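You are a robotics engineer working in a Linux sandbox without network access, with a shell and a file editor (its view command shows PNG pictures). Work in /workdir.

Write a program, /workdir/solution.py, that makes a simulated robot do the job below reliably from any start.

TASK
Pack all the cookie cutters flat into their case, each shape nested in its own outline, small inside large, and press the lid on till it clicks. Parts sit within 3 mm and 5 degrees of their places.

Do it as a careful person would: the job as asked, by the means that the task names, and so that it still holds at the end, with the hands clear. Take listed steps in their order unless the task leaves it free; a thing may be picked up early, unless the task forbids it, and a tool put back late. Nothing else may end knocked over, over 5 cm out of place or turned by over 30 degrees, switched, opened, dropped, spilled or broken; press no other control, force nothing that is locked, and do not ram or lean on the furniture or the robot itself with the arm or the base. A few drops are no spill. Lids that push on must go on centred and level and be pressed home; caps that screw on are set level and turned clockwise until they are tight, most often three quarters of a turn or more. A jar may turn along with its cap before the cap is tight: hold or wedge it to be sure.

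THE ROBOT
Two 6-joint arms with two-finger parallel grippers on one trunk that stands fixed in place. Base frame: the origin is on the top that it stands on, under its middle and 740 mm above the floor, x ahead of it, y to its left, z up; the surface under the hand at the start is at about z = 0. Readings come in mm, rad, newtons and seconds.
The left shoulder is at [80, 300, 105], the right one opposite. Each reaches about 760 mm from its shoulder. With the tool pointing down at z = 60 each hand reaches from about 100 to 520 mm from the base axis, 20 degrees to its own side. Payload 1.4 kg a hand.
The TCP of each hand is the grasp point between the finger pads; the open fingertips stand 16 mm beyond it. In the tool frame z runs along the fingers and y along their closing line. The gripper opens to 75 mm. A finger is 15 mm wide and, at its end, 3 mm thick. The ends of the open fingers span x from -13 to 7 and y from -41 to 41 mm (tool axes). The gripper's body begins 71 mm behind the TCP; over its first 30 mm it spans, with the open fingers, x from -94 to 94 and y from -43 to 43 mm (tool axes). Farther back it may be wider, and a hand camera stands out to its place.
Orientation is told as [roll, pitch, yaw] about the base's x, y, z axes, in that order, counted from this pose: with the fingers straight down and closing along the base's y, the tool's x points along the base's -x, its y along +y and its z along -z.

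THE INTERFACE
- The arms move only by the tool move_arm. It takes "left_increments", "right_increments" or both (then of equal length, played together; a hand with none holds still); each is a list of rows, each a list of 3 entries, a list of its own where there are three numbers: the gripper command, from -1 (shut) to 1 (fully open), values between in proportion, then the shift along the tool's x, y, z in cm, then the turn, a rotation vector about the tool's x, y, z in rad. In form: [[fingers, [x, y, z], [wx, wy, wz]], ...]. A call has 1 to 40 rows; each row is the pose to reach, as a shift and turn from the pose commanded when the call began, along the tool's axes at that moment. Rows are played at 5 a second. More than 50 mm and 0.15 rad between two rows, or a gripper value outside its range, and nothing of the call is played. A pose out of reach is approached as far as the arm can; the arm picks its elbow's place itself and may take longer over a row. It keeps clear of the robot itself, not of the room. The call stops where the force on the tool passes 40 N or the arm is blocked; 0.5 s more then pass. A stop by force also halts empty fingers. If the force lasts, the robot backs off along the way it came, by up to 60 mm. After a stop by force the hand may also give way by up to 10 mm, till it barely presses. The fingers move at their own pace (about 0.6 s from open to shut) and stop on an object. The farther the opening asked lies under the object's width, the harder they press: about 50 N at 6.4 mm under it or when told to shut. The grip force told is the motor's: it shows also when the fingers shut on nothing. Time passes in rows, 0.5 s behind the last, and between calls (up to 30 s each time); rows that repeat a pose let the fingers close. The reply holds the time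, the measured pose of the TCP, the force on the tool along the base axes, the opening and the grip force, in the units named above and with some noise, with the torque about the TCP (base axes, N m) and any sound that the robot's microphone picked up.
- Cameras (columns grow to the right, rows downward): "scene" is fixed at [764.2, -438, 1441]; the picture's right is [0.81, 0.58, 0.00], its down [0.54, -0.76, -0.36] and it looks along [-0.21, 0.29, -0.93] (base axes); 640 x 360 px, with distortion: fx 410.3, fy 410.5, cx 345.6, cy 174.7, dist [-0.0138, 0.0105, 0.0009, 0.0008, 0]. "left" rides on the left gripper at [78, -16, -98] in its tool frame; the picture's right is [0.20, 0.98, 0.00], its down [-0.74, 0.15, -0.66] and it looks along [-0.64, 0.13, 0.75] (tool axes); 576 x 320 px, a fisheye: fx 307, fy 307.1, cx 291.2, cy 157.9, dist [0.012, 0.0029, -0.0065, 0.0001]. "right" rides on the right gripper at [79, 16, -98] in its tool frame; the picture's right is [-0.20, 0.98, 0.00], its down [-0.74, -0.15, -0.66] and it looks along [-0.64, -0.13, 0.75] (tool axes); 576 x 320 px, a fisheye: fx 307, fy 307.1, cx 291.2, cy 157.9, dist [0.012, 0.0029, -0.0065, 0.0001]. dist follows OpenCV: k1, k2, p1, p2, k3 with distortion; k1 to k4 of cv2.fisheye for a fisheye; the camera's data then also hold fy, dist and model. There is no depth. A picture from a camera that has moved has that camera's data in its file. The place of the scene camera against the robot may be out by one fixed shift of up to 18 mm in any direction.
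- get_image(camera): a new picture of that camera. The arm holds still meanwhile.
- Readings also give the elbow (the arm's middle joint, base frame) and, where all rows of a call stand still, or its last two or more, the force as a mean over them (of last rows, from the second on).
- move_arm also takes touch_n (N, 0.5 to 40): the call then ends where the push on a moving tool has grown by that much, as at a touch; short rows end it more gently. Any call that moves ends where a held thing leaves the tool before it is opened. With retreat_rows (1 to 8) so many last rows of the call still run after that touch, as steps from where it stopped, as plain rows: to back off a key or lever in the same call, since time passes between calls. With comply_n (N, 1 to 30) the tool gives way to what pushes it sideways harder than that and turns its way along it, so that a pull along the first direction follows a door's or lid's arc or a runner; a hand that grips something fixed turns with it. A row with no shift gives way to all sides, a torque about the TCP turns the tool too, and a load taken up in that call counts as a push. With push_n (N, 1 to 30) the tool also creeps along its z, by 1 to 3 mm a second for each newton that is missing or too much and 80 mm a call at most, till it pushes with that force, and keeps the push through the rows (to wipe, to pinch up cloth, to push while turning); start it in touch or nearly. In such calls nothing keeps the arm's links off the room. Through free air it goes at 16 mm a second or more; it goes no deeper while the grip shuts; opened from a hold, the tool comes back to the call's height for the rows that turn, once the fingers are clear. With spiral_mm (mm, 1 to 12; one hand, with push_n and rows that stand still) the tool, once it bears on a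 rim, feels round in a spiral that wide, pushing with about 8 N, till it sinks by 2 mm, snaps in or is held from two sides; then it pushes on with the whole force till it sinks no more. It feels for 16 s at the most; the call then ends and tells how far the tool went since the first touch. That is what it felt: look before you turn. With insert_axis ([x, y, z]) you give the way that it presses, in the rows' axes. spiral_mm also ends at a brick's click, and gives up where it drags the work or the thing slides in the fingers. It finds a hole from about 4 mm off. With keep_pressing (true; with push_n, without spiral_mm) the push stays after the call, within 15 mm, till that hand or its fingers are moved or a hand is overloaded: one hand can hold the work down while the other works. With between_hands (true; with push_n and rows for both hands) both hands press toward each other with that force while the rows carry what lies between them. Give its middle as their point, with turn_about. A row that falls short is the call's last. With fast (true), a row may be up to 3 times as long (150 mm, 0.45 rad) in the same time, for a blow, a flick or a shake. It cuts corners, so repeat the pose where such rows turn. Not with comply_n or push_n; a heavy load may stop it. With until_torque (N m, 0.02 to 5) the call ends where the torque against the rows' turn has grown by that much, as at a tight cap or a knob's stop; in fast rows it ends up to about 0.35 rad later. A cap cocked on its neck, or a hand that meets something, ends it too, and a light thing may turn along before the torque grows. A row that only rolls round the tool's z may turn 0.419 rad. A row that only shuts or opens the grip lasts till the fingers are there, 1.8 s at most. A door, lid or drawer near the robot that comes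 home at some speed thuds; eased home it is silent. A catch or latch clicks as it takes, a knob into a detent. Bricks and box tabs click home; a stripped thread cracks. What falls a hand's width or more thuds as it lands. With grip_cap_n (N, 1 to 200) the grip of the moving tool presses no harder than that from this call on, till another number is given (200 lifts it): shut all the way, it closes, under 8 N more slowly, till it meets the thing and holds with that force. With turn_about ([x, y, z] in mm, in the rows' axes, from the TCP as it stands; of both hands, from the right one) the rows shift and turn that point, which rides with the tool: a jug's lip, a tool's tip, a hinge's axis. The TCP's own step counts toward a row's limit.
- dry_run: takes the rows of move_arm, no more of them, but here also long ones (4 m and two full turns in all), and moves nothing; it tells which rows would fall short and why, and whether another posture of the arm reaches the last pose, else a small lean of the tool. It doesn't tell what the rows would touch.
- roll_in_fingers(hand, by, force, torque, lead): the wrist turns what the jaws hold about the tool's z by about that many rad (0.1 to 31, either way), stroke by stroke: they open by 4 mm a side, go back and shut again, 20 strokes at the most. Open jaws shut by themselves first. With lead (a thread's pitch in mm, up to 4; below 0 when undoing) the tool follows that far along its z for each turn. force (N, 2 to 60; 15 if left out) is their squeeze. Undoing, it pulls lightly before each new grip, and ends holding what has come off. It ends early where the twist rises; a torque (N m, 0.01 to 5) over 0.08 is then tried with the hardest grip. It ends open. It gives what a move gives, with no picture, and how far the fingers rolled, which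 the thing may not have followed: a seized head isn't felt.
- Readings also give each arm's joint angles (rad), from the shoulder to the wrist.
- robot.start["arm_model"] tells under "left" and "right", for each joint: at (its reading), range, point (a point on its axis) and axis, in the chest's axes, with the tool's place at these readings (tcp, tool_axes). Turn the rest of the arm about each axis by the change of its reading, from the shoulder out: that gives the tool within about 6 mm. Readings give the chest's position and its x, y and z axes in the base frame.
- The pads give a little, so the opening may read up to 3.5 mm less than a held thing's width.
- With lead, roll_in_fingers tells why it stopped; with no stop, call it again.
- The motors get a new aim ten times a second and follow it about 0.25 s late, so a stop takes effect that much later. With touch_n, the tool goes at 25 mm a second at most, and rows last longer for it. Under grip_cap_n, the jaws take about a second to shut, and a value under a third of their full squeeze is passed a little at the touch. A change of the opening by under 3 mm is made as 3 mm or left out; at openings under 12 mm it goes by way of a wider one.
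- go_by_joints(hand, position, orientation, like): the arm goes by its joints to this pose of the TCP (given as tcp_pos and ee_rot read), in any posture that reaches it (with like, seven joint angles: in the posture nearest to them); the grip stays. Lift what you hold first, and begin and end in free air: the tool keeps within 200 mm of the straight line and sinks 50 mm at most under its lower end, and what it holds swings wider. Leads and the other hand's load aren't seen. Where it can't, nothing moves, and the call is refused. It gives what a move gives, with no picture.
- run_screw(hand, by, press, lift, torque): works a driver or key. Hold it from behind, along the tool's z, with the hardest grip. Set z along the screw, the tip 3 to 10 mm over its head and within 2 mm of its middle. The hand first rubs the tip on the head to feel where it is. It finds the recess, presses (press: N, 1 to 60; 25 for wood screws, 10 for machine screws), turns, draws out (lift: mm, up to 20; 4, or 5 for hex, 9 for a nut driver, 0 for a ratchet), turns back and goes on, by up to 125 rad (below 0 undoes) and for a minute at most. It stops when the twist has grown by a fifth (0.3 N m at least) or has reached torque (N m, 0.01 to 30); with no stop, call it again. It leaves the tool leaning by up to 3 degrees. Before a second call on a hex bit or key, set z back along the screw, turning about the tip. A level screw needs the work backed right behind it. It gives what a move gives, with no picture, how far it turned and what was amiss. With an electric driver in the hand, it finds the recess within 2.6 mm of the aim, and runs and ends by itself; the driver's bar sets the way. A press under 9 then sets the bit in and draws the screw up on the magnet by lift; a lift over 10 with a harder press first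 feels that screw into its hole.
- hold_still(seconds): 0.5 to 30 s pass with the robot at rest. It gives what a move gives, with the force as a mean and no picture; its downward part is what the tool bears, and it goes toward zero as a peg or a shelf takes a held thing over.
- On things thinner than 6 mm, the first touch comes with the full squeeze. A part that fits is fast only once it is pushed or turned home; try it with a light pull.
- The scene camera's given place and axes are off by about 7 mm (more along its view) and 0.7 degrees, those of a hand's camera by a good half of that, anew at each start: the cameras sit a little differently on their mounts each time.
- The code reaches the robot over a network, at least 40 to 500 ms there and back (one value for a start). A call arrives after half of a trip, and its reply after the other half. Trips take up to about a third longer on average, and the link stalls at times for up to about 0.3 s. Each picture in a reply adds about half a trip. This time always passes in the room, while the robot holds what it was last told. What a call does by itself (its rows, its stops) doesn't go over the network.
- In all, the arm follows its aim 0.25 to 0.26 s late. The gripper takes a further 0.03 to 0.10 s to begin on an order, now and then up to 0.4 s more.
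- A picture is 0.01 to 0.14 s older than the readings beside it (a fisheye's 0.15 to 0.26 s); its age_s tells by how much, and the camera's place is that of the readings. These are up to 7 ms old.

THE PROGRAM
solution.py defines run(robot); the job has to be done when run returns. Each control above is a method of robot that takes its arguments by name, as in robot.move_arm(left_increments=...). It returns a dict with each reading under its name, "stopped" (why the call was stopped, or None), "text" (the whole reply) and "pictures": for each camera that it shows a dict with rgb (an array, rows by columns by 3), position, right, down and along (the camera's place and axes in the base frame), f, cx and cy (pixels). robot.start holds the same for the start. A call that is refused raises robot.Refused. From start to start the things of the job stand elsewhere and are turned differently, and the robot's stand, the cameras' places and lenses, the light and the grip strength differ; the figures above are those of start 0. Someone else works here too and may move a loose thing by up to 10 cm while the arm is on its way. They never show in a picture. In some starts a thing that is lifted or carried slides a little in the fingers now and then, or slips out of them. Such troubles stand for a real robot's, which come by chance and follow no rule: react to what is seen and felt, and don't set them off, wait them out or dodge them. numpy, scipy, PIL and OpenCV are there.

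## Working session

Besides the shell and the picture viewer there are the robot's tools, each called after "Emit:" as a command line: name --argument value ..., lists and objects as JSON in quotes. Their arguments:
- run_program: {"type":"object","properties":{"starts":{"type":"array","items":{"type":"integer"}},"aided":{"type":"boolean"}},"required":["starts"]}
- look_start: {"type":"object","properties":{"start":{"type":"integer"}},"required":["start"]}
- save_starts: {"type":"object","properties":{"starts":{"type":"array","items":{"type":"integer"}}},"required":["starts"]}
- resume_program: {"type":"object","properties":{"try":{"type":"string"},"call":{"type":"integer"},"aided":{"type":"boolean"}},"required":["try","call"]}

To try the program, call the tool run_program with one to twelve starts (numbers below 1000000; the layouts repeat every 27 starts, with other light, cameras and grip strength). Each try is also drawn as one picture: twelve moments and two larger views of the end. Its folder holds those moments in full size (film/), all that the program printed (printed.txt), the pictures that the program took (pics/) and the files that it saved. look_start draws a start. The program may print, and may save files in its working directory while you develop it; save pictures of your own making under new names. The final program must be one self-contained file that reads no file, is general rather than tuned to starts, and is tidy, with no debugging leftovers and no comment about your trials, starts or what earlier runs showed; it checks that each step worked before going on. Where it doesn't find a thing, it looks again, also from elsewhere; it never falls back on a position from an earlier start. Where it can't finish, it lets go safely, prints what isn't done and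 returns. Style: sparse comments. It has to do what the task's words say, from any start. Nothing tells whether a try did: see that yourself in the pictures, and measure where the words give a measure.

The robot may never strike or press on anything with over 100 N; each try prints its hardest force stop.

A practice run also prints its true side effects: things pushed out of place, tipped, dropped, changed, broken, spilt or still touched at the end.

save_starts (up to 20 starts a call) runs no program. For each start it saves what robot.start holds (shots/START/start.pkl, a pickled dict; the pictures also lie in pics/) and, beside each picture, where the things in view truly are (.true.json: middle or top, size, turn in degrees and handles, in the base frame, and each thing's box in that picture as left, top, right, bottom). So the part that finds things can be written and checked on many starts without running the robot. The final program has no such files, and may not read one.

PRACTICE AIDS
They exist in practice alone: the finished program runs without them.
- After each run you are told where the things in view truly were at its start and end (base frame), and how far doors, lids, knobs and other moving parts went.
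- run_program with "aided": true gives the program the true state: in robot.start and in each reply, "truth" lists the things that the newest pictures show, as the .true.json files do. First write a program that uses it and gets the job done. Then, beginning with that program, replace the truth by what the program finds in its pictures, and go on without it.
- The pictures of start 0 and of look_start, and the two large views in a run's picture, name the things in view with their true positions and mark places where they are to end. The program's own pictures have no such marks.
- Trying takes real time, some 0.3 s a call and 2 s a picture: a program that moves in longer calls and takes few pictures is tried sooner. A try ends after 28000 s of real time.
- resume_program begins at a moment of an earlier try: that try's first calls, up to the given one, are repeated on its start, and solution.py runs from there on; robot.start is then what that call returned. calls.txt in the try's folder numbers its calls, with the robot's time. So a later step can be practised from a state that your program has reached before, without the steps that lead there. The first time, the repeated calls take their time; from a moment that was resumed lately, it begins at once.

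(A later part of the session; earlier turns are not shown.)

```bash
cd /workdir && cat src/75_pack.py src/80_lid.py src/90_run.py
```

```text
class Packer(Worker):
    """Packs the cutters from the smallest on, each larger one lowered over those in its pocket."""

    def __init__(self, robot):
        super().__init__(robot)
        self.redone = dict.fromkeys(POCKETS, 0)

    def fit_packed(self, view, case, cutter, spread, reaches=(6, 4, 3, 2, 2), shift=np.eye(4)):
        others = [(c.body, case @ c.place) for c in self.table.nests[cutter.shape] if c is not cutter]
        others += self.load_in_view() + [(case_body(), case)]
        return view.fit(cutter.body, case @ cutter.place @ shift, spread, reaches, others)

    def seek_packed(self, view, case, cutter):
        """Fits a cutter that lies flat in its pocket, but may have been pushed."""
        spread = (3, 3, .3, .008, .008, .08)
        fit = self.fit_packed(view, case, cutter, spread)
        shifts = [flat(*xy) for xy in np.r_[circle(4, 6), circle(8, 10)]] + [flat(0, 0, .2), flat(0, 0, -.2)]
        if not fit.good(.72):
            fit = best_fit([fit] + [self.fit_packed(view, case, cutter, spread, shift=T) for T in shifts], 20)
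        return fit

    def see_inner(self, view, case, cutter):
        """Measures a packed cutter that the held one partly hides, the more so the lower it is."""
        high = (inv(case) @ self.sight)[2, 3] > CASE_FLOOR + HEIGHT + 9
        fit = self.seek_packed(view, case, cutter) if high else self.fit_packed(view, case, cutter, (2, 2, .3, .008, .008, .05))
        steady = self.fit_packed(view, case, cutter, (.1, .1, .1, .002, .002, .002), (2, 2))
        log('  nest', cutter.level, high, fit.share, steady.share, fit.count, twist(inv(self.table.seat(cutter.shape)) @ inv(case) @ fit.place) * [1, 1, 1, 1e3, 1e3, 1e3], quiet=True)  #D
        if fit.good(min(max(steady.share + .17, .5), .75), 20):
            cutter.place = levelled(inv(case) @ fit.place, CASE_FLOOR)
        elif high and not steady.good(.3, 10):
            raise Trouble(f'the {cutter} does not show in its pocket')

    def see_pocket(self, seat, over_nest):
        """Where the held cutter has to go: on its seat, or else round the one that stands there."""
        view, cutter, before = self.look(), self.held, self.table.case
        case = self.see_case(view)
        self.see_held(view, case)
        if case is None or gap(before, self.table.case)[0] > 20:
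            raise Trouble('the case is not where it was')
        if over_nest:
            inner = self.table.nests[cutter.shape][-1]
            self.see_inner(view, case, inner)
            turn = wrap(yaw_of(inner.place) - yaw_of(seat), 2 * PI / SYMMETRY[cutter.shape])
            seat = flat(*inner.place[:2, 3], yaw_of(seat) + turn, CASE_FLOOR)
        goal = self.arm.camera() @ case @ seat
        if cutter.shape == 'round':
            goal = goal @ flat(0, 0, yaw_of(inv(goal) @ self.arm.tool() @ self.grasp))
        return goal

    def line_up(self, seat, over_nest, height):
        """Holds the cutter a little above a height, such that the shoulder alone lowers it onto its goal there."""
        arm, cutter = self.arm, self.held
        tolerance = np.array([.55, .55, 2.2, .035, .035, 1 if cutter.shape == 'round' else .022])
        threaded = bool(self.table.nests[cutter.shape]) and not over_nest
        for attempt in range(9):
            goal = raised(self.see_pocket(seat, over_nest), height)
            rise = arm.miss(self.grasp, goal)[2]
            stop = arm.swung(goal, np.clip(rise, 4.5, 6))
            miss = arm.miss(self.grasp, stop)
            log('line up', height, rise, miss * [1, 1, 1, 1e3, 1e3, 1e3], norm(miss / tolerance))  #D
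            if norm(miss / tolerance / [1, 1, 1.5, 2, 2, 1]) < 1.15 + .15 * attempt:
                return goal
            if self.plan.rate(goal @ inv(self.grasp), arm.width, [cutter.shape], 0) == np.inf:
                raise Trouble(f'the {cutter} sits too badly in the fingers')
            if rise < 2.5:
                arm.sink(self.grasp, stop)
            if attempt % 3 == 2:
                arm.anchor()
            if not threaded and (norm(miss[:2]) > 5 or miss[2] > 8 or norm(miss[3:]) > .08):
                self.move([arm.angles(raised(stop, 4) @ inv(self.grasp))], step=8)
            arm.trim(self.grasp, stop, tolerance, 4 + int(max(miss[2], 0) / 6))
        raise Trouble(f'the {cutter} could not be lined up')

    def pass_rim(self, seat, over_nest, rim):
        """Lowers the held cutter past a rim of that height."""
        arm = self.arm
        for _ in range(3):
            goal = self.line_up(seat, over_nest, rim - 1)
            arm.sink(self.grasp, raised(goal, -min(3.5, rim - 1.5)))
            miss = arm.miss(self.grasp, self.see_pocket(seat, over_nest))
            log('passed', rim, miss * [1, 1, 1, 1e3, 1e3, 1e3])  #D
            if miss[2] + 20 * norm(miss[3:5]) < max(rim - .3, 4) and norm(miss[:2]) < 2.5:
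                return
            arm.sink(self.grasp, raised(goal, 5))
            if over_nest:
                self.move([arm.angles(raised(goal, 25) @ inv(self.grasp))], step=8)
        raise Trouble(f'the {self.held} does not go in')

    def centre_nest(self, seat):
        """Steers the held cutter past its seat, so that its wall pushes a stray one inside it to the middle."""
        cutter = self.held
        inner = max(self.table.nests[cutter.shape], key=lambda c: norm((c.place - seat)[:2, 3]))
        off = (inner.place - seat)[:2, 3]
        if norm(off) > 1.7:
            play = (NEST_STEP - WALL) * (inner.level - cutter.level)
            log('SHEPHERD', str(inner), off)  #D
            self.line_up(flat(*-unit(off) * (play - .7)) @ seat, False, CASE_RIDGE - CASE_FLOOR + 1)
            inner.place = flat(*-off + .7 * unit(off)) @ inner.place

    def insert(self):
        """Sets the held cutter into its pocket. False if this grip does not allow it."""
        arm, plan, table, cutter = self.arm, self.plan, self.table, self.held
        if arm is not self.main or not table.due(cutter) or tilt_of(self.grasp @ DOWN) > .5 or arm.width < 15:
            return False
        seats = [table.seat(cutter.shape, k) for k in range(SYMMETRY[cutter.shape])]
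        costs = [plan.rate_fine(table.case @ seat @ inv(self.grasp), arm.width + 14, [cutter.shape]) for seat in seats]
        for seat in (seats[k] for k in np.argsort(costs)[:8] if costs[k] < np.inf):
            goal = arm.angles(table.case @ seat @ inv(self.grasp))
            path = self.way_to(plan.lifted(goal, HEIGHT + 15), [goal])
            if path:
                break
            plan.shunned.append(self.goal)
        else:
            return False
        self.travel(path)
        if table.nests[cutter.shape]:
            self.pass_rim(seat, True, HEIGHT)
            self.centre_nest(seat)
        try:
            self.pass_rim(seat, False, CASE_RIDGE - CASE_FLOOR if cutter.level == 0 else 2.5)
        except Trouble:
            miss = arm.miss(self.grasp, table.case @ seat)
            log('LOW trouble', miss)  #D
            if arm.width < self.held_width - 12 or norm(miss[:2]) > 3 or miss[2] > 12:
                raise
        cutter.place = levelled(inv(table.case) @ arm.tool() @ self.grasp, CASE_FLOOR)
        table.nests[cutter.shape].append(cutter)
        self.let_go()
        self.check_nest(cutter.shape, at_hand=True)
        return True

    def off_seat(self, cutter):
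        """A packed cutter's distance from its seat in mm, and its turn or lean in degrees."""
        off = inv(self.table.seat(cutter.shape)) @ cutter.place
        turn = wrap(yaw_of(off), 2 * PI / SYMMETRY[cutter.shape]) * (cutter.shape != 'round')
        return norm(off[:3, 3]), np.degrees(max(abs(turn), tilt_of(off), abs(off[2, 3]) / 30))

    def measure_nest(self, view, case, nest):
        """How far each cutter of a nest is off its seat; nan for those that do not show."""
        outer, off = nest[-1], np.full((len(nest), 2), np.nan)
        lying, free = self.seek_packed(view, case, outer), self.fit_packed(view, case, outer, (4, 4, 4, .1, .1, .1))
        log('CHECK', str(outer), lying.share, free.share, twist(inv(case @ self.table.seat(outer.shape)) @ lying.place)[:2], twist(inv(case @ self.table.seat(outer.shape)) @ free.place)[:5] * [1, 1, 1, 1e3, 1e3])  #D
        if lying.good(max(.62, free.share - .12)):
            outer.place = levelled(inv(case) @ lying.place, CASE_FLOOR)
            off[-1] = self.off_seat(outer)
        elif free.good(.75):
            outer.place = inv(case) @ free.place
            off[-1] = self.off_seat(outer)
        for k, cutter in reversed(list(enumerate(nest[:-1]))):
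            fit = self.fit_packed(view, case, cutter, (1.5, 1.5, .3, .008, .008, .03), (4, 3, 2, 2))
            if fit.good(.6, 20):
                cutter.place = levelled(inv(case) @ fit.place, CASE_FLOOR)
                off[k] = self.off_seat(cutter)
        log('  inner', off.ravel())  #D
        return off

    def check_nest(self, shape, at_hand=False):
        """Looks at a nest, from more sides if in doubt, and marks a cutter that has to be set in anew."""
        table, nest, sights = self.table, self.table.nests[shape], []
        limit = np.minimum(np.array([2.3, 3.8]) * (1 + .1 * self.redone[shape]), (2.9, 4.8))
        if nest[-1].level > 0:  # the next larger cutter will centre this nest
            limit[0] = 4.5
        for attempt in range(-at_hand, 4):
            target = apply(table.case @ table.seat(shape), HEIGHT * UP)
            view = self.go_and_look(target, attempt) if attempt >= 0 else self.look()
            case = self.see_case(view)
            if case is None:
                self.find_case()
                continue
            off = self.measure_nest(view, case, nest)
            if np.isfinite(off[-1]).all():
                sights.append(off)
                bad = np.ma.median(np.ma.masked_invalid(sights), axis=0).filled(0) > limit
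                if not bad.any():
                    return
                if len(sights) == 3:
                    break
        self.redone[shape] += 1
        if not sights:
            cutter = table.unpack(shape)
            trouble, cutter.shape = Trouble(f'the {cutter} does not show in its pocket'), None
            raise trouble
        nest[np.argmax(bad[:, 1]) if bad[:, 1].any() else -1].faulty = True
        raise Trouble(f'the {nest[np.argmax(bad.any(1))]} is not on its seat')

    def find_cutter(self, spot):
        """Looks for the cutter that the table has at a spot. None if there is none."""
        near = spot.place[:2, 3]
        for attempt in range(3):
            view = self.go_and_look(np.r_[near, HEIGHT / 2], attempt)
            cutter = self.spot_cutter(view, spot.level, near, 40 + 40 * attempt)
            if cutter:
                return cutter
        log('PHANTOM', str(spot), near)  #D
        self.table.remove(spot)
        self.table.empty_spots.append(spot)
        self.survey()
        return None

    def search(self, level):
        """Looks all over the table for a cutter, first where the scene picture does not show it bare."""
        table = self.table
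        unknown = cv2.blur(np.float32(table.top.top & ~table.top.bare), (61, 61))
        targets = [xy for xy in GRID[::58, ::58].reshape(-1, 2)
                   if table.top.overhang[cell(xy)] < 30 and self.plan.polar(xy)[1] < 780]
        for xy in [table.case[:2, 3]] + sorted(targets, key=lambda xy: -unknown[cell(xy)]):
            view = self.go_and_look(np.r_[xy, HEIGHT / 2], len(self.plan.shunned), heights=(150, 200))
            self.spot_cutter(view, level, xy, 130)
            self.survey()
            spots = [c for c in table.loose if c.level == level]
            if spots:
                return spots
        table.empty_spots.clear()
        raise Trouble(f'a {SIZES[level]} cutter was not found')

    def take(self, spot):
        cutter, plan = spot if spot.shape else self.find_cutter(spot), self.plan
        return cutter is not None and (self.pick(cutter, lambda: plan.picks(cutter, cutter.place), self.see_again)
                                       or self.pick(cutter, lambda: plan.pinches(cutter), self.see_again))

    def fetch(self, spot):
        """Takes a cutter or one that is in its way, with the other arm if need be."""
        cutter = spot if spot.shape else self.find_cutter(spot)
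        if cutter is None or self.take(cutter):
            return
        near = [c for c in self.table.loose
                if c is not cutter and gap(c.place, cutter.place)[0] < c.radius + cutter.radius + 25]
        if any(self.take(other) for other in sorted(near, key=lambda c: c.level) if other in self.table.loose):
            return
        if self.nearer_to_idle(cutter):
            self.change_arms()
            if self.take(cutter):
                return
        trouble, cutter.shape = Trouble(f'there is no clear way to the {cutter}'), None
        raise trouble

    def next_cutter(self):
        """The cutter to take next: one that lies amiss in the case, else one of the smallest. None if all are in."""
        table = self.table
        strays = [c for c in table.loose if table.covers(c.place[:2, 3]) and table.missing(c.level)]
        if strays:
            return max(strays, key=lambda c: c.place[2, 3])
        for shape, nest in table.nests.items():
            if any(cutter.faulty for cutter in nest):
                return table.unpack(shape)
        for level in (3, 2, 1, 0):
            if table.missing(level):
                spots = [c for c in table.loose if c.level == level] or self.search(level)
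                return min(spots, key=lambda c: abs(self.plan.polar(c.place[:2, 3])[1] - 330) - 1000 * bool(c.shape))
        return None

    def stow(self):
        """Packs the held cutter, or else stands it aside for a better grip."""
        cutter, plan = self.held, self.plan
        self.attempts += 1
        if self.attempts > 1:
            self.find_case()
        if self.attempts > 2 or not self.insert():
            self.set_aside(lambda place: any(grip.cost < 50 for grip in plan.picks(cutter, place)))
            if self.attempts > 1 and self.table.nests[cutter.shape]:
                self.check_nest(cutter.shape)
        self.survey()

    def pack_next(self):
        """Packs one more cutter. True once all are in and have been looked over."""
        if self.held is None:
            if self.arm is not self.main:
                self.change_arms()
            cutter = self.next_cutter()
            if cutter is None:
                for shape in POCKETS:
                    self.check_nest(shape)
                return True
            self.fetch(cutter)
        if self.held is not None:
            self.stow()
        return False

    def pack(self):
        if not any(self.persist(self.pack_next, 10) for _ in range(60)):
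            raise Trouble('the cutters did not all go in')


class Closer(Packer):
    """Fetches the lid and presses it on."""

    def __init__(self, robot):
        super().__init__(robot)
        self.clicked = False

    def see_lid(self, lid, view=None, wide=False):
        view, back = view or self.look(), inv(self.arm.camera())
        start, others = back @ lid.place, [(case_body(), back @ self.table.case)] if lid.place[2, 3] < 8 else []
        fit = view.fit(lid.body, start, (15, 15, 4, .03, .03, .1), ROUGH, others)
        for height, lean in ((0, .08), (17, .2), (CASE_RIM, .2)):
            if fit.good(.7, 50) and not (wide and height == 0):
                break
            starts = [view.slide(lid.body, back @ levelled(lid.place, height) @ flat(0, 0, turn), 60)
                      for turn in np.arange(-5, 6) * .14]
            fit = max([view.fit(lid.body, T, (25, 25, 15, lean, lean, .1), ROUGH, others * (height == 0)) for T in starts] + [fit],
                      key=lambda f: f.count)
        log('lid', fit.share, fit.count, twist(inv(start) @ fit.place) * [1, 1, 1, 1e3, 1e3, 1e3])  #D
        if not fit.good(.55, 50):
            self.table.trust['lid'] = .35
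            raise Trouble('the lid is not where it was')
        place = self.arm.camera() @ fit.place
        if tilt_of(place) < .08 and (place[2, 3] < 10 or gap(place, self.table.case)[0] > 200):
            self.arm.learn('thing', fit, wide)
            place = self.arm.camera() @ fit.place
            place = levelled(place, np.clip(place[2, 3], -3, 3))
        self.table.add(lid, place)

    def find_lid(self):
        table = self.table
        for attempt in range(4):
            if table.lid is not None:
                lid = Lid(table.lid)
                try:
                    self.see_lid(lid, self.go_and_look(apply(lid.place, LID_TOP * UP), attempt, heights=(110, 150, 200)), True)
                    return lid
                except Trouble as trouble:
                    print(f'Looking again: {trouble}.')
            self.stand_back(attempt)
        raise Trouble('the lid was not found')

    def draw_in(self, lid):
        """Pinches the rim of a far lid's knob and slides the lid nearer. False if this arm cannot."""
        arm, plan, home = self.arm, self.plan, self.main.chain.base[:2]
        grip = self.reach(lid, lambda: (g for g in plan.knob_pinches(lid.place)[:8] if plan.lane(lid.place, g, home)),
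                          self.see_lid)
        if grip is None:
            return False
        lane = plan.lane(lid.place, grip, home)
        if lane:
            self.shut(lid, grip, 12.)
            arm.follow([arm.angles(T) for T in lane], step=16, free=False)
            self.table.lid = levelled(arm.tool() @ grip.shut)
            log('dragged', self.table.lid[:2, 3], arm.width, arm.tool()[2, 3] - lane[-1][2, 3])  #D
        self.back_off(grip)
        self.climb()
        return True

    def fetch_lid(self):
        """Ends with the lid held by an upright hand."""
        for _ in range(8):
            if self.held is not None:
                if self.attempts < 3 and tilt_of(self.grasp @ DOWN) < .36:
                    return
                self.set_aside(lambda place: any(tilt_of(g.open @ DOWN) < .2 for g in self.plan.knob_grips(place)[:1]))
            if self.arm is not self.main:
                self.change_arms()
            lid = self.find_lid()
            if self.pick(lid, lambda: self.plan.knob_grips(lid.place), self.see_lid) or self.draw_in(lid):
                continue
            if self.nearer_to_idle(lid):
                self.change_arms()
                lid = self.find_lid()
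                if self.draw_in(lid):
                    continue
            raise Trouble('the lid is out of reach')
        raise Trouble('the lid could not be brought near')

    def sight_case(self, seat):
        """The held lid hides the case, so this looks at it from either side."""
        arm, plan = self.arm, self.plan
        arm.loosen()
        over, seen = raised(seat, 16) @ inv(self.grasp), 0
        for side in (1, -1):
            shifts = [np.r_[distance * unit_at(side * angle), 0] for distance in (190, 160, 220) for angle in (1.4, 1.1, 1.7, .7)]
            poses = [pose(levelled(over @ DOWN)[:3, :3] @ (shift * [-1, 1, 1])) @ over for shift in shifts]
            if self.go_to_first([T for T in poses if plan.rate(T, arm.width) < 4]):
                view = self.look()
                self.see_held(view)
                seen += self.see_case(view, wide=True) is not None
        if not seen:
            raise Trouble('the case is not where it was')

    def seat_lid(self, corner):
        """Hooks a lowered corner of the lid over the case, draws it against the walls and levels the lid."""
        arm, plan, table = self.arm, self.plan, self.table
        turns = [flat(0, 0, k * PI / 2, CASE_RIM) for k in range(4)]
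        turn = min(turns, key=lambda T: plan.rate(table.case @ T @ inv(self.grasp), arm.width))
        self.sight_case(table.case @ turn)
        seat, way = table.case @ turn, np.r_[unit_at(PI / 4 + corner * PI / 2), 0]

        def lid_at(out, height, lean):
            return seat @ pose(out * way + height * UP, lean * np.cross(UP, way))

        if not self.go_to_first([lid_at(9, 20, .06) @ inv(self.grasp)]):
            raise Trouble('there is no clear way to the case')
        self.see_held(self.look())
        self.move([arm.angles(lid_at(9, 6, .06) @ inv(self.grasp))], step=8)
        tolerance = np.array([1.2, 1.2, 1, .012, .012, .006])
        for goal in (lid_at(9, 1.5, .06), lid_at(2, 1.5, .06)):
            arm.trim(self.grasp, goal, tolerance)
            log('seat', arm.miss(self.grasp, goal) * [1, 1, 1, 1e3, 1e3, 1e3])  #D
        for goal in (lid_at(-4, 1, .06), lid_at(-4, -3, .03), lid_at(-2, -8, 0)):
            self.move([arm.angles(goal @ inv(self.grasp))], step=4, free=False)
            log('seat', arm.miss(self.grasp, seat) * [1, 1, 1, 1e3, 1e3, 1e3])  #D
        return seat

    def press_lid(self, seat):
        """Settles the lid with a wiggle, then presses harder and harder till it clicks."""
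        arm = self.arm

        def press(q, force, step):
            order = arm.pressed(q, force)
            arm.play(arm.spaced([arm.aim, order], step, False) + [order])
            log('press', force, arm.miss(self.grasp, seat) * [1, 1, 1, 1e3, 1e3, 1e3], arm.reply[arm.side + '_force'], arm.heard)  #D
            self.clicked = 'snap' in arm.heard or 'click' in arm.heard

        arm.heard, rest = '', arm.angles(raised(seat, -8) @ inv(self.grasp))
        for turn in (0, .03, -.03, 0):
            press(rest + [0, 0, 0, 0, 0, turn], 5, 6)
        seated, rest = arm.miss(self.grasp, seat)[2] < -6.5, arm.q
        for force in (14, 20, 26, 32, 38, 46, 56):
            if seated and not self.clicked and arm.width > 20:
                press(rest, force, 9)
        arm.play(arm.spaced([arm.aim, arm.q], 14, False))
        if not self.clicked:
            raise Trouble('the lid did not click' if seated else 'the lid did not settle on the case')

    def close(self):
        if not self.clicked:
            self.fetch_lid()
            self.attempts += 1
            self.press_lid(self.seat_lid(len(self.plan.shunned)))
        if self.held is not None:
            self.let_go(50)
        self.climb()
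        lid = Lid(raised(self.table.case, CASE_RIM - 11))
        self.see_lid(lid, self.go_and_look(apply(lid.place, LID_TOP * UP), len(self.plan.shunned), heights=(150, 200)))
        log('END', twist(inv(self.table.case) @ lid.place))  #D
        if gap(lid.place, self.table.case)[0] > 45 or tilt_of(lid.place) > .06:
            raise Trouble('the lid does not lie level on the case')


def run(robot):
    job = Closer(robot)
    try:
        job.persist(job.prepare, 3)
        job.pack()
        job.persist(job.close, 12)
        print('The cutters are packed and the lid has clicked shut.')
    except Trouble as trouble:
        job.let_go_safely()
        left = [f'{SIZES[level]} {shape}' for level in range(4) for shape in job.table.missing(level)]
        print(f'Not done, as {trouble}. Not packed: {", ".join(left) or "none"}.',
              'The lid has clicked.' if job.clicked else 'The lid is not on.')
```

```bash
cd /workdir && cat src/50_arm.py
```

```text
class Joints:
    """Drives an arm by its joint angles, allowing for the friction and the play of its gears."""

    PLAY = np.array([2.6, 0, 0, 0, 0, 0]) / 1000
    GAIN = np.array([.6, .8, 1.1, .45, .4, .6])
    SCATTER = np.array([2.5, 3., 2.8, 1.2, 1.5, 2.5]) / 1000
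    STIFFNESS = np.array([80, 80, 80, 12, 10, 10]) * 1000

    def __init__(self, robot, side):
        self.robot, self.side, self.chain = robot, side, Chain(robot.start, side)
        self.drag = np.array([[4, 14, 9, 9, 8, 8], [4, 17, 17, 9, 8, 8]]) / 1000
        self.stick = np.array([[5, 22, 14, 10, 13, 15], [5, 29, 21, 11, 13, 15]]) / 1000
        self.opening, self.q, self.heard = 75., np.zeros(6), ''
        self.read(robot.start)
        self.aim, self.sure = self.motor, False

    def read(self, reply):
        q = np.array(reply[self.side + '_joint angles'])[[0, 1, 3, 4, 5, 6]] - [0, 0, 0, 0, PI / 2, 0]
        if self.side == 'left':
            q *= [-1, 1, 1, 1, -1, -1]
        weight = np.array([10, 10, 10, 1500, 1500, 1500])
        J = self.chain.jacobian(q) * weight[:, None]
        miss = twist(inv(self.chain.forward(q)) @ read_pose(reply, self.side)) * weight
        self.motor = q + np.linalg.solve(J.T @ J + 2000 ** 2 * np.eye(6), J.T @ miss)
        self.q = np.clip(self.q, self.motor - self.PLAY, self.motor + self.PLAY)
        self.width = reply[self.side + '_finger_gap']
        self.heard += ' '.join(line for line in reply.get('text', '').splitlines() if 'heard' in line)
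        self.reply = reply

    def balls(self, q):
        """Centres and radii of balls that enclose the arm."""
        hand = apply(self.chain.forward(q), [[-35, 0, -95], [0, 0, 0], [80, 0, -105]])
        line = np.vstack([self.chain.base * [1, 1, 0], self.chain.base, self.chain.joints(q), hand])
        line = np.c_[line, (35, 40, 42, 40, 45, 60, 40, 30)]
        return (line[:-1] + np.linspace(0, 1, 7)[:, None, None] * np.diff(line, axis=0)).reshape(-1, 4)

    def anchor(self):
        """Makes the commanded pose known again, by an absolute order to stay in place."""
        q = np.clip(self.motor, self.chain.low + [.03, .03, .05, .03, .03, .03], self.chain.high - .03)
        T = self.chain.forward(q)
        angles = Rotation.from_matrix((T @ DOWN)[:3, :3]).as_euler('xyz')
        try:
            self.read(self.robot.go_by_joints(hand=self.side, position=T[:3, 3].tolist(), orientation=angles.tolist(),
                                              like=list(self.reply[self.side + '_joint angles'])))
        except self.robot.Refused:
            log('ANCHOR refused')  #D
            return
        self.aim, self.sure = q, True

    def rows(self, path):
        back, rows, turn = inv(self.chain.forward(self.aim)), [], np.zeros(3)
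        for q in path:
            d = twist(back @ self.chain.forward(q))
            turn = min(d[3:], d[3:] - 2 * PI * unit(d[3:]), key=lambda w: norm(w - turn))
            rows.append([self.opening / 37.5 - 1, (d[:3] / 10).tolist(), turn.tolist()])
        return {self.side + '_increments': rows}

    def objection(self, path):
        """What the robot has against a path: None, or 'way', or 'end' if its last pose is at fault."""
        orders = self.in_range(self.orders(path, 38.)[0])
        text = self.robot.dry_run(**self.rows(orders[::-((len(orders) - 1) // 40 + 1)][::-1]))['text']
        log('dry', text[:200], quiet=True) if 'short' in text else 0  #D
        return None if 'short' not in text else 'end' if 'no clear posture' in text else 'way'

    def in_range(self, path):
        return np.clip(path, self.chain.low + .002, self.chain.high - .002)

    def play(self, path, **options):
        """Plays joint angles as rows and tells whether they ran to their end."""
        for k in range(0, len(path), 24):
            part = self.in_range(path[k:k + 24])
            self.read(self.robot.move_arm(**self.rows(part), **options))
            self.aim = part[-1]
            if self.reply['stopped'] or 'out of reach' in self.reply['text'] or 'short' in self.reply['text']:
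                log('STOP', self.reply['text'].split('_elbow')[-1].replace('\n', ' ')[:400])  #D
                self.aim, self.sure = self.motor, False
                return False
        return True

    def grip(self, opening, **options):
        self.opening = min(opening, 75.)
        self.play([self.aim], **options)

    def spaced(self, path, step, careful=True):
        """The path after its first point, cut into rows of at most step mm."""
        fine = [a + (b - a) * k / 4 for a, b in zip(path, path[1:]) for k in range(4)] + path[-1:]
        poses = [self.chain.forward(q) for q in fine]
        sizes = [max(np.multiply(gap(A, B), (1, 330))) for A, B in zip(poses, poses[1:])]
        # Quick moves of a stretched arm read as a large force.
        sizes = np.maximum(sizes, [np.abs(b - a)[1:3].max() * 300 / max(a[2] - FOREARM_BEND, .15) * careful
                                   for a, b in zip(fine, fine[1:])])
        length = np.r_[0, np.cumsum(sizes) + 1e-6 * np.arange(1, len(fine))]
        marks = np.linspace(0, length[-1], int(length[-1] / step) + 2)[1:]
        return list(np.array([np.interp(marks, length, column) for column in np.array(fine).T]).T)

    def friction(self, table, way, q):
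        """How far an order has to lead each joint that goes that way. The shoulder's friction grows with its load."""
        return way * table[(way < 0).astype(int), range(6)] * [1, 1.25 * self.chain.loads(q)[0] + .25, 1, 1, 1, 1]

    def orders(self, path, step):
        """Rows that lead each joint along a path by its friction, with the joints' last ways and changes."""
        link, way, legs = self.q, np.zeros(6), [[self.aim]]
        for q in path:
            change = q - link
            if (change * way < -.002)[1:3].any():  # a heavy joint has to arrive before it turns back
                legs.append(legs[-1][-1:])
            way = np.where(np.abs(change) > .002, np.sign(change), way)
            link = np.where(np.abs(change) > .002, q, link)
            legs[-1].append(q + self.friction(self.drag, way, q) + way * self.PLAY)
        return [q for leg in legs for q in self.spaced(leg, step) + leg[-1:] * 2], way, change

    def follow(self, path, step=38., free=True, **options):
        """Runs through joint angles and, in free air, learns the joints' friction from where they stop."""
        orders, way, change = self.orders(path, step)
        self.q = self.q - 10 * way
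        done = self.play(orders, **options)
        log('follow', (self.q - path[-1]) * 1000, way.astype(int), quiet=True)  #D
        if done and free:
            short = (path[-1] - self.q) * way * (np.abs(change) > .008)
            self.drag[(way < 0).astype(int), range(6)] += np.clip(.3 * short, -.003, .003)
        return done

    def pressed(self, q, force):
        """The order that makes the tool bear down with that force where it rests at q."""
        return q - force * self.chain.jacobian(q)[:3].T @ self.chain.forward(q)[2, :3] / self.STIFFNESS

    def nudge(self, change, free=True):
        """Shifts joints by small angles with one pulse just past their static friction."""
        before, sign, way, joint = self.motor, np.sign(change), (change < 0).astype(int), np.arange(6)
        turn = np.where(change != 0, self.q + change + sign * self.PLAY - before, 0)
        push = self.friction(self.stick, sign, before) + turn / self.GAIN
        if not self.play(self.spaced([self.aim, before + push], 46., False) + [before + turn] * 2):
            raise Trouble('the arm was stopped')
        short = (before + turn - self.motor) * sign * free
        log('nudge', turn * 1000, (self.motor - before) * 1000, self.stick[way, joint] * abs(sign) * 1000, quiet=True)  #D
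        self.stick[way, joint] = np.clip(self.stick[way, joint] + np.clip(.6 * short / self.GAIN, -.006, .005), 0, .06)

    def best_nudge(self, J, miss):
        """The joint shifts that best undo a weighted miss, given that each shift scatters."""
        best, least, size = np.zeros(6), dot(miss, miss), dot(J.T, J.T)
        for used in itertools.product((False, True), repeat=6):
            used = np.array(used)
            if used.any() and not (used[2] and self.q[2] < FOREARM_BEND + .45):  # a stretched elbow jumps
                A, change = J[:, used], np.zeros(6)
                change[used] = np.linalg.solve(A.T @ A + np.diag(.012 * size[used] + 1), A.T @ miss)
                cost = norm(J @ change - miss) ** 2 + dot(size, used * self.SCATTER ** 2 + .012 * change ** 2)
                if cost < least:
                    best, least = change, cost
        return best


FINGER = np.array([[16, -7.1, 5.5, 2.1], [-15.2, -30, 8, 6.2], [-49.8, -47, 8.3, 20.5], [-63.7, -64, 9.7, 24]])


def finger_solids(side, width):
    """A finger as three wedges, in the tool's frame."""
    cuts = np.array([[[x, side * (width / 2 + .8 + y), z] for x in (back, front) for y in (0, thick)]
                     for z, back, front, thick in FINGER])
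    return np.concatenate([cuts[:-1], cuts[1:]], axis=1)


class Arm(Joints):
    """An arm that learns from its camera how its true pose differs from the readings.

    The state of the Kalman filter: joint offsets (6), sag under load (3), the
    camera's seat (6), and x, y, yaw of the case (3) and of one other thing (3).
    """

    SLOT = {'case': slice(15, 18), 'thing': slice(18, 21)}

    def __init__(self, robot, side):
        super().__init__(robot, side)
        self.state = np.r_[np.zeros(6), .018, -.03, .03, np.zeros(12)]
        self.cover = np.diag(np.r_[.002, [.04] * 5, .012, .025, .03, [4.] * 3, [.007] * 3, [1e3] * 6] ** 2)
        self.seat, self.seated = pose((79, 16 if side == 'right' else -16, -98)), False
        self.last_look = self.q

    def offsets(self, q, state):
        return state[:6] + np.r_[0, state[6:9] * (self.chain.loads(q) - [.6, .35, 0]), 0, 0]

    def tool(self, q=None, state=None):
        q, state = self.q if q is None else q, self.state if state is None else state
        return self.chain.forward(q + self.offsets(q, state))

    def mount(self, state=None):
        state = self.state if state is None else state
        return pose(state[9:12], state[12:15]) @ self.seat

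    def camera(self):
        return self.tool() @ self.mount()

    def angles(self, T):
        """The readings at which the tool truly has pose T."""
        q = self.chain.inverse(T)
        return q - self.offsets(q - self.state[:6], self.state)

    def margin(self, T):
        """How far the joints stay from their ends at pose T, both truly and as they read."""
        return min(self.chain.margin(self.angles(T)), (self.chain.inverse(T)[2] - FOREARM_BEND - .1) / 2)

    def loosen(self):
        """Allows for a change of the joints' offsets, as under a new load."""
        self.cover[:6, :6] += np.diag([.002, .008, .008, .012, .008, .008]) ** 2

    def look(self, empty):
        """A picture of the hand's camera, with the gripper marked as blocking it."""
        view = View(self.robot.get_image(camera=self.side)['pictures'][self.side])
        if not self.seated:
            self.seat, self.seated = inv(read_pose(self.reply, self.side)) @ view.told, True
        moved, self.last_look = np.abs(self.q - self.last_look).sum(), self.q
        self.cover[:12, :12] += np.diag([.002] * 6 + [0] * 3 + [.25] * 3) ** 2 * moved
        if empty and self.width > 12:
            for side in (-1, 1):
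                self.find_fingertip(view, finger_solids(side, self.width))
        solids = np.vstack([finger_solids(side, self.width) for side in (-1, 1)])
        mask = view.paint(apply(inv(self.mount()), solids))
        mask[PALM_ROW + 3:, 100:480] = 1
        view.blocked = cv2.dilate(mask, np.ones((7, 7), np.uint8)).astype(np.float32)
        view.mount, view.slot = self.mount(), (self.width / 2 + 2) * (self.width > 28)
        return view

    def correct(self, predict, noise, gate):
        """One iterated Kalman step; predict gives the miss for a state."""
        state = self.state
        for _ in range(3):
            miss = predict(state)
            J = np.array([predict(state + 1e-5 * e) - miss for e in np.eye(len(state))]).T / 1e-5
            S = J @ self.cover @ J.T + noise(J)
            miss = miss + J @ (self.state - state)
            K = np.linalg.solve(S, J @ self.cover).T
            state = self.state - K @ miss
        if miss @ np.linalg.solve(S, miss) > gate ** 2:
            return False
        self.state, self.cover = state, self.cover - K @ S @ K.T
        return True

    def find_fingertip(self, view, solids):
        """Learns the camera's seat, which changes a little with the posture, from where a fingertip shows."""
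        def pixel(state):
            return view.pixel(apply(inv(self.mount(state)), solids[0, :4].mean(0)))

        tip = pixel(self.state)
        u, v = (tip - [20, 16]).astype(int)
        shape = view.paint(apply(inv(self.mount()), solids), (u, v), (40, 44), 8).astype(np.float32)
        shape = cv2.GaussianBlur(cv2.resize(shape, (40, 44), interpolation=cv2.INTER_AREA), (0, 0), .7)
        window = cv2.GaussianBlur(view.rgb[v - 26:v + 70, u - 26:u + 66].max(2), (0, 0), .7)
        edge, slope = np.dstack(np.gradient(-shape)), np.dstack(np.gradient(window))
        slope /= np.sqrt(cv2.dilate(dot(slope, slope), np.ones((5, 5))) + 9)[..., None]
        score = cv2.matchTemplate(slope, edge, cv2.TM_CCORR) * norm(edge).max() / dot(edge, edge).sum()
        _, best, _, at = cv2.minMaxLoc(cv2.resize(score, None, fx=10, fy=10, interpolation=cv2.INTER_CUBIC))
        seen = tip + (np.array(at) + .5) / 10 - 26.5
        took = best > .92 and self.correct(lambda state: pixel(state) - seen, lambda J: np.eye(2) * .7 ** 2, 4)  #D
        log('tip', best, seen - tip, took, self.state[9:12], quiet=True)  #D
        return  #D
        if best > .92:
            self.correct(lambda state: pixel(state) - seen, lambda J: np.eye(2) * .7 ** 2, 4)

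    def place_of(self, slot, state=None):
        return flat(*(self.state if state is None else state)[self.SLOT[slot]])

    def learn(self, slot, fit, fresh=False):
        """Takes in the sight of a thing that stands flat on the table, and tells where it is."""
        def miss(state):
            return twist(inv(fit.place) @ inv(self.tool(self.q, state) @ self.mount(state)) @ self.place_of(slot, state))

        def noise(J):
            play = J[:, :6] * np.array([3, 1, 1, 1.5, 2, 2]) / 1000
            floor = np.array([.3, .3, .6, .006, .006, .004]) ** 2
            return 3 * np.linalg.inv(fit.information) + np.diag(floor) + play @ play.T

        part = self.SLOT[slot]
        self.cover[part, part] += np.diag([1, 1, .02]) ** 2 * (slot == 'thing')
        if fresh or not self.correct(miss, noise, 6):
            T = self.camera() @ fit.place
            self.state[part] = T[0, 3], T[1, 3], yaw_of(T)
            self.cover[part] = self.cover[:, part] = 0
            self.cover[part, part] = np.diag([100., 100., .3]) ** 2
            self.correct(miss, noise, 6)
        return self.place_of(slot)

    def miss(self, point, goal, q=None):
        """How a frame that rides on the tool lies off a goal, along and about the goal's axes."""
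        return twist(inv(goal) @ self.tool(q) @ point)

    def turns_for(self, point, goal, shift):
        """The turns of the base, the shoulder and the wrist that shift such a frame along the goal's axes."""
        joints = np.array([BY_BASE, BY_SHOULDER, BY_WRIST])
        J = np.array([self.miss(point, goal, self.q + 1e-5 * e) - self.miss(point, goal) for e in joints]).T / 1e-5
        return np.linalg.solve(J[:3], shift) @ joints

    def trim(self, point, goal, tolerance, tries=4):
        """Nudges on till the readings have the frame within the tolerance of the goal."""
        for _ in range(tries):
            now = self.miss(point, goal)
            if norm(now / tolerance) < 1:
                break
            J = np.array([self.miss(point, goal, self.q + 1e-5 * e) - now for e in np.eye(6)]).T / 1e-5
            now[2] = np.clip(now[2], -7, 7)
            change = self.best_nudge(J / np.c_[tolerance], -now / tolerance)
            if not change.any():
                break
            self.nudge(change * min(1, .04 / np.abs(change).max()))

    def shoulder_turn(self, T, drop):
        """The change of the joints that lowers pose T by the shoulder alone."""
        return BY_SHOULDER * drop / (norm(T[:2, 3] - self.chain.base[:2]) - SHOULDER)

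    def swung(self, T, rise):
        return self.tool(self.q - self.shoulder_turn(T, rise)) @ inv(self.tool()) @ T

    def sink(self, point, goal):
        """Brings a frame to the goal's height by the shoulder alone, in short steps, unless the other joints yield."""
        start = self.q
        for attempt in range(5):
            height = self.miss(point, goal)[2]
            yielded = gap(self.tool(np.r_[self.q[0], start[1], self.q[2:]]), self.tool(start))[0]
            if abs(height) < 1.2 or height > 0 and yielded > 1.5:
                break
            self.nudge(self.shoulder_turn(goal, min(height, 4.)), free=attempt == 0)
```

```bash
cd /workdir && cat src/10_head.py src/30_view.py; cat dev/build.sh dev/harness.py dev/m1.py dev/ed.py
```

```text
"""Packs nested cookie cutters into their case and presses the lid on.

Lengths are in mm, angles in rad. Poses are 4x4 matrices.
"""
import functools
import itertools

import cv2
import numpy as np
from scipy.spatial.transform import Rotation

PI = np.pi
UP = np.array([0., 0., 1.])


class Trouble(Exception):
    """A step did not work."""


# ---------------------------------------------------------------- geometry

def pose(p=(0, 0, 0), turn=(0, 0, 0)):
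    T = np.eye(4)
    T[:3, :3] = cv2.Rodrigues(np.array(turn, float))[0]
    T[:3, 3] = p
    return T


def flat(x, y, yaw=0., z=0.):
    return pose((x, y, z), (0, 0, yaw))


def inv(T):
    out = np.eye(4)
    out[:3, :3] = T[:3, :3].T
    out[:3, 3] = -T[:3, 3] @ T[:3, :3]
    return out


def apply(T, X):
    return np.asarray(X, float) @ T[:3, :3].T + T[:3, 3]


def turn_of(T):
    return Rotation.from_matrix(T[:3, :3]).as_rotvec()


def twist(T):
    return np.r_[T[:3, 3], turn_of(T)]


def yaw_of(T):
    return np.arctan2(T[1, 0] - T[0, 1], T[0, 0] + T[1, 1])


def tilt_of(T):
    return np.arccos(np.clip(T[2, 2], -1, 1))


def levelled(T, z=0.):
    return flat(T[0, 3], T[1, 3], yaw_of(T), z)


def raised(T, dz):
    return pose((0, 0, dz)) @ T


def gap(A, B):
    """Distance and angle between two poses."""
    d = twist(inv(A) @ B)
    return norm(d[:3]), norm(d[3:])


def blend(A, B, s):
    T = A @ pose(turn=s * turn_of(inv(A) @ B))
    T[:3, 3] = A[:3, 3] + s * (B[:3, 3] - A[:3, 3])
    return T


def wrap(a, period=2 * PI):
    return (a + period / 2) % period - period / 2


def norm(v):
    return np.linalg.norm(v, axis=-1)


def unit(v):
    return v / (norm(v)[..., None] + 1e-12)


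def unit_at(angle):
    return np.array([np.cos(angle), np.sin(angle)])


def dot(a, b):
    return (a * b).sum(-1)


def ramp(v, low, high):
    return np.clip((v - low) / (high - low), 0, 1)


def circle(radius, count=24):
    a = np.arange(count) * 2 * PI / count
    return radius * np.c_[np.cos(a), np.sin(a)]


def square(half):
    return half * np.array([[1., 1], [-1, 1], [-1, -1], [1, -1]])


def dense(P, count):
    """A polygon with that many points on each side."""
    return np.vstack([P + s * (np.roll(P, -1, 0) - P) for s in np.arange(count) / count])


def grown(P, d):
    """A counter-clockwise polygon with its sides moved outward by d."""
    n = unit(np.roll(P, -1, 0) - P)[:, ::-1] * [1, -1]
    m = np.roll(n, 1, 0)
    return P + d * (n + m) / (1 + dot(n, m))[:, None]


# ---------------------------------------------------------------- pictures

BLUR, PALM_ROW = 1.15, 270


class View:
    """A picture with its camera. Poses of things are told in the camera's frame."""

    def __init__(self, picture):
        self.rgb = np.asarray(picture['rgb'], np.float32)
        self.size = np.array(self.rgb.shape[1::-1])
        self.focal = np.array([picture['f'], picture.get('fy', picture['f'])])
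        self.centre = np.array([picture['cx'], picture['cy']])
        self.dist = np.r_[picture.get('dist', []), np.zeros(5)]
        self.fisheye = picture.get('model') == 'fisheye'
        u, _, vt = np.linalg.svd(np.array([picture[k] for k in ('right', 'down', 'along')]).T)
        self.told = pose(picture['position'])
        self.told[:3, :3] = u @ vt
        self.blocked = np.zeros(self.rgb.shape[:2], np.float32)
        self.mount, self.slot = np.eye(4), 0.

    def pixel(self, X):
        k = self.dist
        if self.fisheye:
            r = norm(X[..., :2]) + 1e-9
            a = np.arctan2(r, X[..., 2])
            s = np.minimum(a * a, 2.)
            a = a * (1 + s * (k[0] + s * (k[1] + s * (k[2] + s * k[3]))))
            return X[..., :2] * (a / r)[..., None] * self.focal + self.centre
        x, y = X[..., 0] / X[..., 2], X[..., 1] / X[..., 2]
        s = x * x + y * y
        g = 1 + s * (k[0] + s * (k[1] + s * k[4]))
        return np.stack([x * g + 2 * k[2] * x * y + k[3] * (s + 2 * x * x),
                         y * g + 2 * k[3] * x * y + k[2] * (s + 2 * y * y)], -1) * self.focal + self.centre

    def ray(self, uv):
        m = (np.asarray(uv, float) - self.centre) / self.focal
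        for _ in range(6):
            r = norm(m)[..., None] + 1e-9
            X = np.concatenate([m * np.sin(r) / r, np.cos(r)] if self.fisheye else [m, r * 0 + 1], -1)
            m = m + (uv - self.pixel(X)) / self.focal
        return unit(X)

    def on_plane(self, camera, uv, z):
        d = self.ray(uv) @ camera[:3, :3].T
        return camera[:3, 3] + d * (z - camera[2, 3]) / np.minimum(d[..., 2:], -1e-3)

    def inside(self, uv, margin=0):
        return ((uv > margin) & (uv < self.size - 1 - margin)).all(-1)

    def paint(self, solids, corner=(0, 0), size=None, zoom=1):
        """Mask of convex solids, each given by its corners."""
        mask = np.zeros(np.array(self.size if size is None else size)[::-1] * zoom, np.uint8)
        for uv in ((self.pixel(np.asarray(solids)) - corner + .5) * zoom - .5) * 16:
            cv2.fillConvexPoly(mask, cv2.convexHull(uv.round().astype(np.int32)), 1, cv2.LINE_8, 4)
        return mask

    def samples(self, body, T, others=()):
        """The body's edge samples in open view: numbers, pixels and outward normals."""
        i, out = body.visible(inv(T)[:3, 3])
        X = apply(T, body.points[i])
        uv = self.pixel(X)
        n = unit(self.pixel(X + .1 * body.tangent[i] @ T[:3, :3].T) - uv)[:, ::-1] * [1, -1]
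        out = out @ T[:3, :3].T
        n *= np.sign(dot(self.pixel(X + .1 * out) - uv, n))[:, None]
        ok = self.inside(uv, 4)
        between_fingers = (np.abs(apply(self.mount, X)[:, 1]) < self.slot) & (uv[:, 1] < PALM_ROW)
        ok[ok] = between_fingers[ok] | (self.blocked[tuple(uv[ok, ::-1].round().astype(int).T)] == 0)
        for other, place in others:
            back = inv(place)
            for side in (-1.3, 1.3):
                ok[ok] = ~other.hides(back[:3, 3], apply(back, (X + side * out)[ok]), .99)
        return i[ok], uv[ok], n[ok]

    def edges(self, body, T, reach, others=(), glossy=False):
        """Seeks each sample's edge along its normal, up to reach pixels away."""
        i, uv, n = self.samples(body, T, others)
        if len(i) < 8:
            return i[:0], uv[:0], n[:0], len(i)
        band = body.width[i] > 0
        side = apply(T, body.points[i] + body.face[i] * body.width[i, None] / 2)
        half = np.where(band, np.maximum(np.abs(dot(self.pixel(side) - uv, n)), .9), 0)
        shifts = np.arange(-reach - .5, reach + .51, .5)
        steps = np.arange(-reach - 7, reach + 7.01, .5)
        line = uv[:, None] + steps[:, None] * n[:, None]
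        across = (n[:, ::-1] * [1, -1])[:, None]
        profile = sum(cv2.remap(self.rgb, (line + k * across).astype(np.float32), None, cv2.INTER_CUBIC,
                                borderMode=cv2.BORDER_REPLICATE) for k in (-1, 0, 1)) / 3
        slope = np.gradient(profile, .5, axis=1)
        x = (steps - shifts[:, None]).astype(np.float32)
        outer, inner = (np.exp(-.5 * ((x - h[:, None, None].astype(np.float32)) / BLUR) ** 2) @ slope / 2
                        for h in (half, -half))
        overlap = np.exp(-(np.maximum(half, .9) / BLUR) ** 2)[:, None]
        power = dot(outer, outer)
        both = (power + dot(inner, inner) - 2 * overlap * dot(outer, inner)) / (1 - overlap ** 2)
        power = np.where(band[:, None], both, power)
        gate = ramp(-dot(outer, body.hue[i][:, None]) / np.sqrt(power + 1), 0, .33)
        if band.any():
            middle = profile[band, 13:-13]
            bright = likeness(middle, body.colour) * middle.max(-1)
            gate[band] = (bright / np.maximum(bright.max(1, keepdims=True), 50)) ** 3
            if glossy:
                pale, k = profile[band].min(-1), np.arange(13, len(steps) - 13)
                aside = np.minimum(2 * half[band] + 4, 13).astype(int)[:, None]
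                glare = pale[:, k] - np.maximum(*(np.take_along_axis(pale, k + way * aside, 1) for way in (-1, 1)))
                gate[band] = np.maximum(gate[band], .8 * ramp(glare, 15, 45) * ramp(pale[:, k], 90, 140))
        peak = (power[:, 1:-1] >= power[:, :-2]) & (power[:, 1:-1] > power[:, 2:])
        score = peak * (np.sqrt(power) * gate * np.exp(-.5 * (shifts / reach) ** 2))[:, 1:-1]
        j, k = score.argmax(1) + 1, np.arange(len(i))
        a, b, c = power[k, j - 1], power[k, j], power[k, j + 1]
        shift = shifts[j] + np.clip(.25 * (a - c) / (a - 2 * b + c - 1e-6), -.5, .5)
        ok = score.max(1) > 6
        return i[ok], (uv + shift[:, None] * n)[ok], n[ok], len(i)

    def fit(self, body, T, spread, reaches=(6, 4, 3, 2, 2), others=()):
        """Fits the body's pose to its edges, starting from T, which is good to spread in its own axes."""
        fit = self.fit_edges(body, T, spread, reaches, others, False)
        if fit.share < .85 and body.width.any():
            glossy = self.fit_edges(body, T, spread, reaches, others, True)
            return glossy if glossy.share > fit.share + .04 else fit
        return fit

    def fit_edges(self, body, T, spread, reaches, others, glossy):
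        start, prior = T, np.diag(1 / np.array(spread, float) ** 2)
        for reach in reaches:
            i, uv, n, count = self.edges(body, T, reach, others, glossy)
            if len(i) < 8:
                return Fit(start, 0., 0, prior)
            P = body.points[i]
            for _ in range(3):
                miss = dot(self.pixel(apply(T, P)) - uv, n)
                G = (dot(self.pixel(apply(T, P + .01 * np.eye(3)[:, None])) - uv, n) - miss).T / .01
                J = np.c_[G, np.cross(P, G)]
                weight = 1 / ((reach / 5) ** 2 + miss ** 2) / 2
                H = (J.T * weight) @ J + prior
                d = -np.linalg.solve(H, J.T @ (weight * miss) + prior @ twist(inv(start) @ T))
                T = T @ pose(d[:3], d[3:])
        good = int((np.abs(miss) < .7).sum())
        return Fit(T, good / count, good, H)

    def slide(self, body, T, reach, others=()):
        """T swung about the camera to where the body's outline meets most edges."""
        i, uv, n = self.samples(body, T, others)
        keep = (body.width[i] == 0) | (dot(inv(T)[:3, 3] - body.points[i], body.face[i]) < 0)
        i, uv, n = i[keep], uv[keep], n[keep]
        span = np.arange(-reach, reach + 1, 2.)
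        grid = np.stack(np.meshgrid(span, span), -1).reshape(-1, 2)
        score = np.zeros(len(grid))
        for hue in np.unique(body.hue[i], axis=0):
            k = (body.hue[i] == hue).all(1)
            plane = cv2.GaussianBlur(self.rgb @ -hue.astype(np.float32), (0, 0), 2)
            slope = np.dstack(np.gradient(plane)[::-1]) * (1 - self.blocked[..., None])
            seen = cv2.remap(slope, (uv[k][:, None] + grid).astype(np.float32), None, cv2.INTER_LINEAR)
            score += np.clip(dot(seen, n[k][:, None]), -8, 8).sum(0)
        middle = uv.mean(0) if len(uv) else self.centre
        return pose(turn=np.cross(self.ray(middle), self.ray(middle + grid[score.argmax()]))) @ T

    def guess_cutters(self, camera, level, shapes, near, radius, foot, covers):
        """Shapes and poses whose silhouettes match the level's colour around a point, the best first."""
        scale, half = 1.5, 48
        span = np.arange(-radius // scale - half, radius // scale + half + 1) * scale
        grid = near + np.stack(np.meshgrid(span, span), -1)
        X = apply(inv(camera), np.dstack([grid, grid[..., 0] * 0 + foot + HEIGHT]))
        uv = self.pixel(X).astype(np.float32)
        shown = self.inside(uv) & (cv2.remap(self.blocked, uv, None, cv2.INTER_NEAREST) == 0) & ~covers(grid)
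        ink = (likeness(cv2.remap(self.rgb, uv, None, cv2.INTER_LINEAR), COLOURS[level]) * shown).astype(np.float32)
        balance = np.float32(1.5 * ink - .5 * shown)
        aside = norm(grid - near)[half:-half, half:-half] / radius
        shrink, middle = HEIGHT / (camera[2, 3] - foot), near
        for _ in range(2):
            guesses = []
            for shape in shapes:
                for yaw in np.arange(0, 2 * PI / SYMMETRY[shape] - .01, PI / 12):
                    top = grown(outline_of(shape, level), -1) @ flat(0, 0, yaw)[:2, :2].T
                    rings = [top + s * shrink * (camera[:2, 3] - middle - top) for s in np.linspace(0, 1, 14)]
                    rings = [np.int32((ring / scale + half) * 16) for ring in rings]
                    mask = cv2.polylines(np.zeros((2 * half + 1,) * 2, np.uint8), rings, True, 1, 2, shift=4)
                    halo = np.float32(cv2.dilate(mask, np.ones((11, 11), np.uint8)) - mask)
                    score = (cv2.matchTemplate(balance, np.float32(mask), cv2.TM_CCORR)
                             - cv2.matchTemplate(ink, halo, cv2.TM_CCORR)) / mask.sum() - .15 * aside
                    at = grid[half:-half, half:-half].reshape(-1, 2)[score.argmax()]
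                    guesses.append((score.max(), shape, flat(*at, yaw, foot)))
            guesses.sort(key=lambda guess: -guess[0])
            middle = guesses[0][2][:2, 3]
        return [guess[1:] for guess in guesses if guess[0] > max(.1, guesses[0][0] - .25)]


class Fit:
    def __init__(self, place, share, count, information):
        self.place, self.share, self.count, self.information = place, share, count, information

    def good(self, share=.55, count=30):
        return self.share >= share and self.count >= count


def best_fit(fits, count=30):
    return max(fits, key=lambda fit: fit.share * (fit.count > count))


#!/bin/bash
cd /workdir; cat src/[0-9]*.py > dev/sol.py; cp dev/sol.py solution.py
[ -n "$1" ] && cat "$@" >> solution.py
python3 -m py_compile solution.py

import pickle, time, traceback
LOG=[]; LIMIT=900
class Spy:
    def __init__(s,robot): s.r=robot; s.start=robot.start; s.Refused=robot.Refused
    def __getattr__(s,name):
        def f(**kw):
            t=time.time()
            if len(LOG)>LIMIT: raise RuntimeError('call limit')
            try: r=getattr(s.r,name)(**kw)
            except s.Refused as e: LOG.append(dict(call=name,kw=kw,refused=str(e))); raise
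            k=dict(r)
            if 'pictures' in k: k['pictures']={c:dict(p,rgb=cv2.imencode('.png',np.asarray(p['rgb']))[1]) for c,p in k['pictures'].items()}
            LOG.append(dict(call=name,kw=kw,r=k,dt=time.time()-t))
            if name=='get_image': log('#%d'%len(LOG),kw['camera'])
            return r
        return f
real_run=run
def run(robot):
    t=time.time()
    try: dev_main(Spy(robot))
    except Exception: log(traceback.format_exc()); print(traceback.format_exc()[-200:])
    finally:
        print('calls',len(LOG),'real',round(time.time()-t))
        if True:
            pickle.dump((robot.start,LOG),open('log.pkl','wb')); open('log.txt','w').write('\n'.join(LINES))
LIMIT=1600
def dev_main(robot): real_run(robot)
def sub(f,a,b,n=1):
    f='/workdir/src/'+f; s=open(f).read(); assert s.count(a)>=1,(f,a); open(f,'w').write(s.replace(a,b) if n==0 else s.replace(a,b,n))
def between(f,a,b,new):
    """replaces from the start of a up to the start of b"""
    f='/workdir/src/'+f; s=open(f).read(); i=s.index(a); j=s.index(b,i) if b else len(s); open(f,'w').write(s[:i]+new+s[j:])
```

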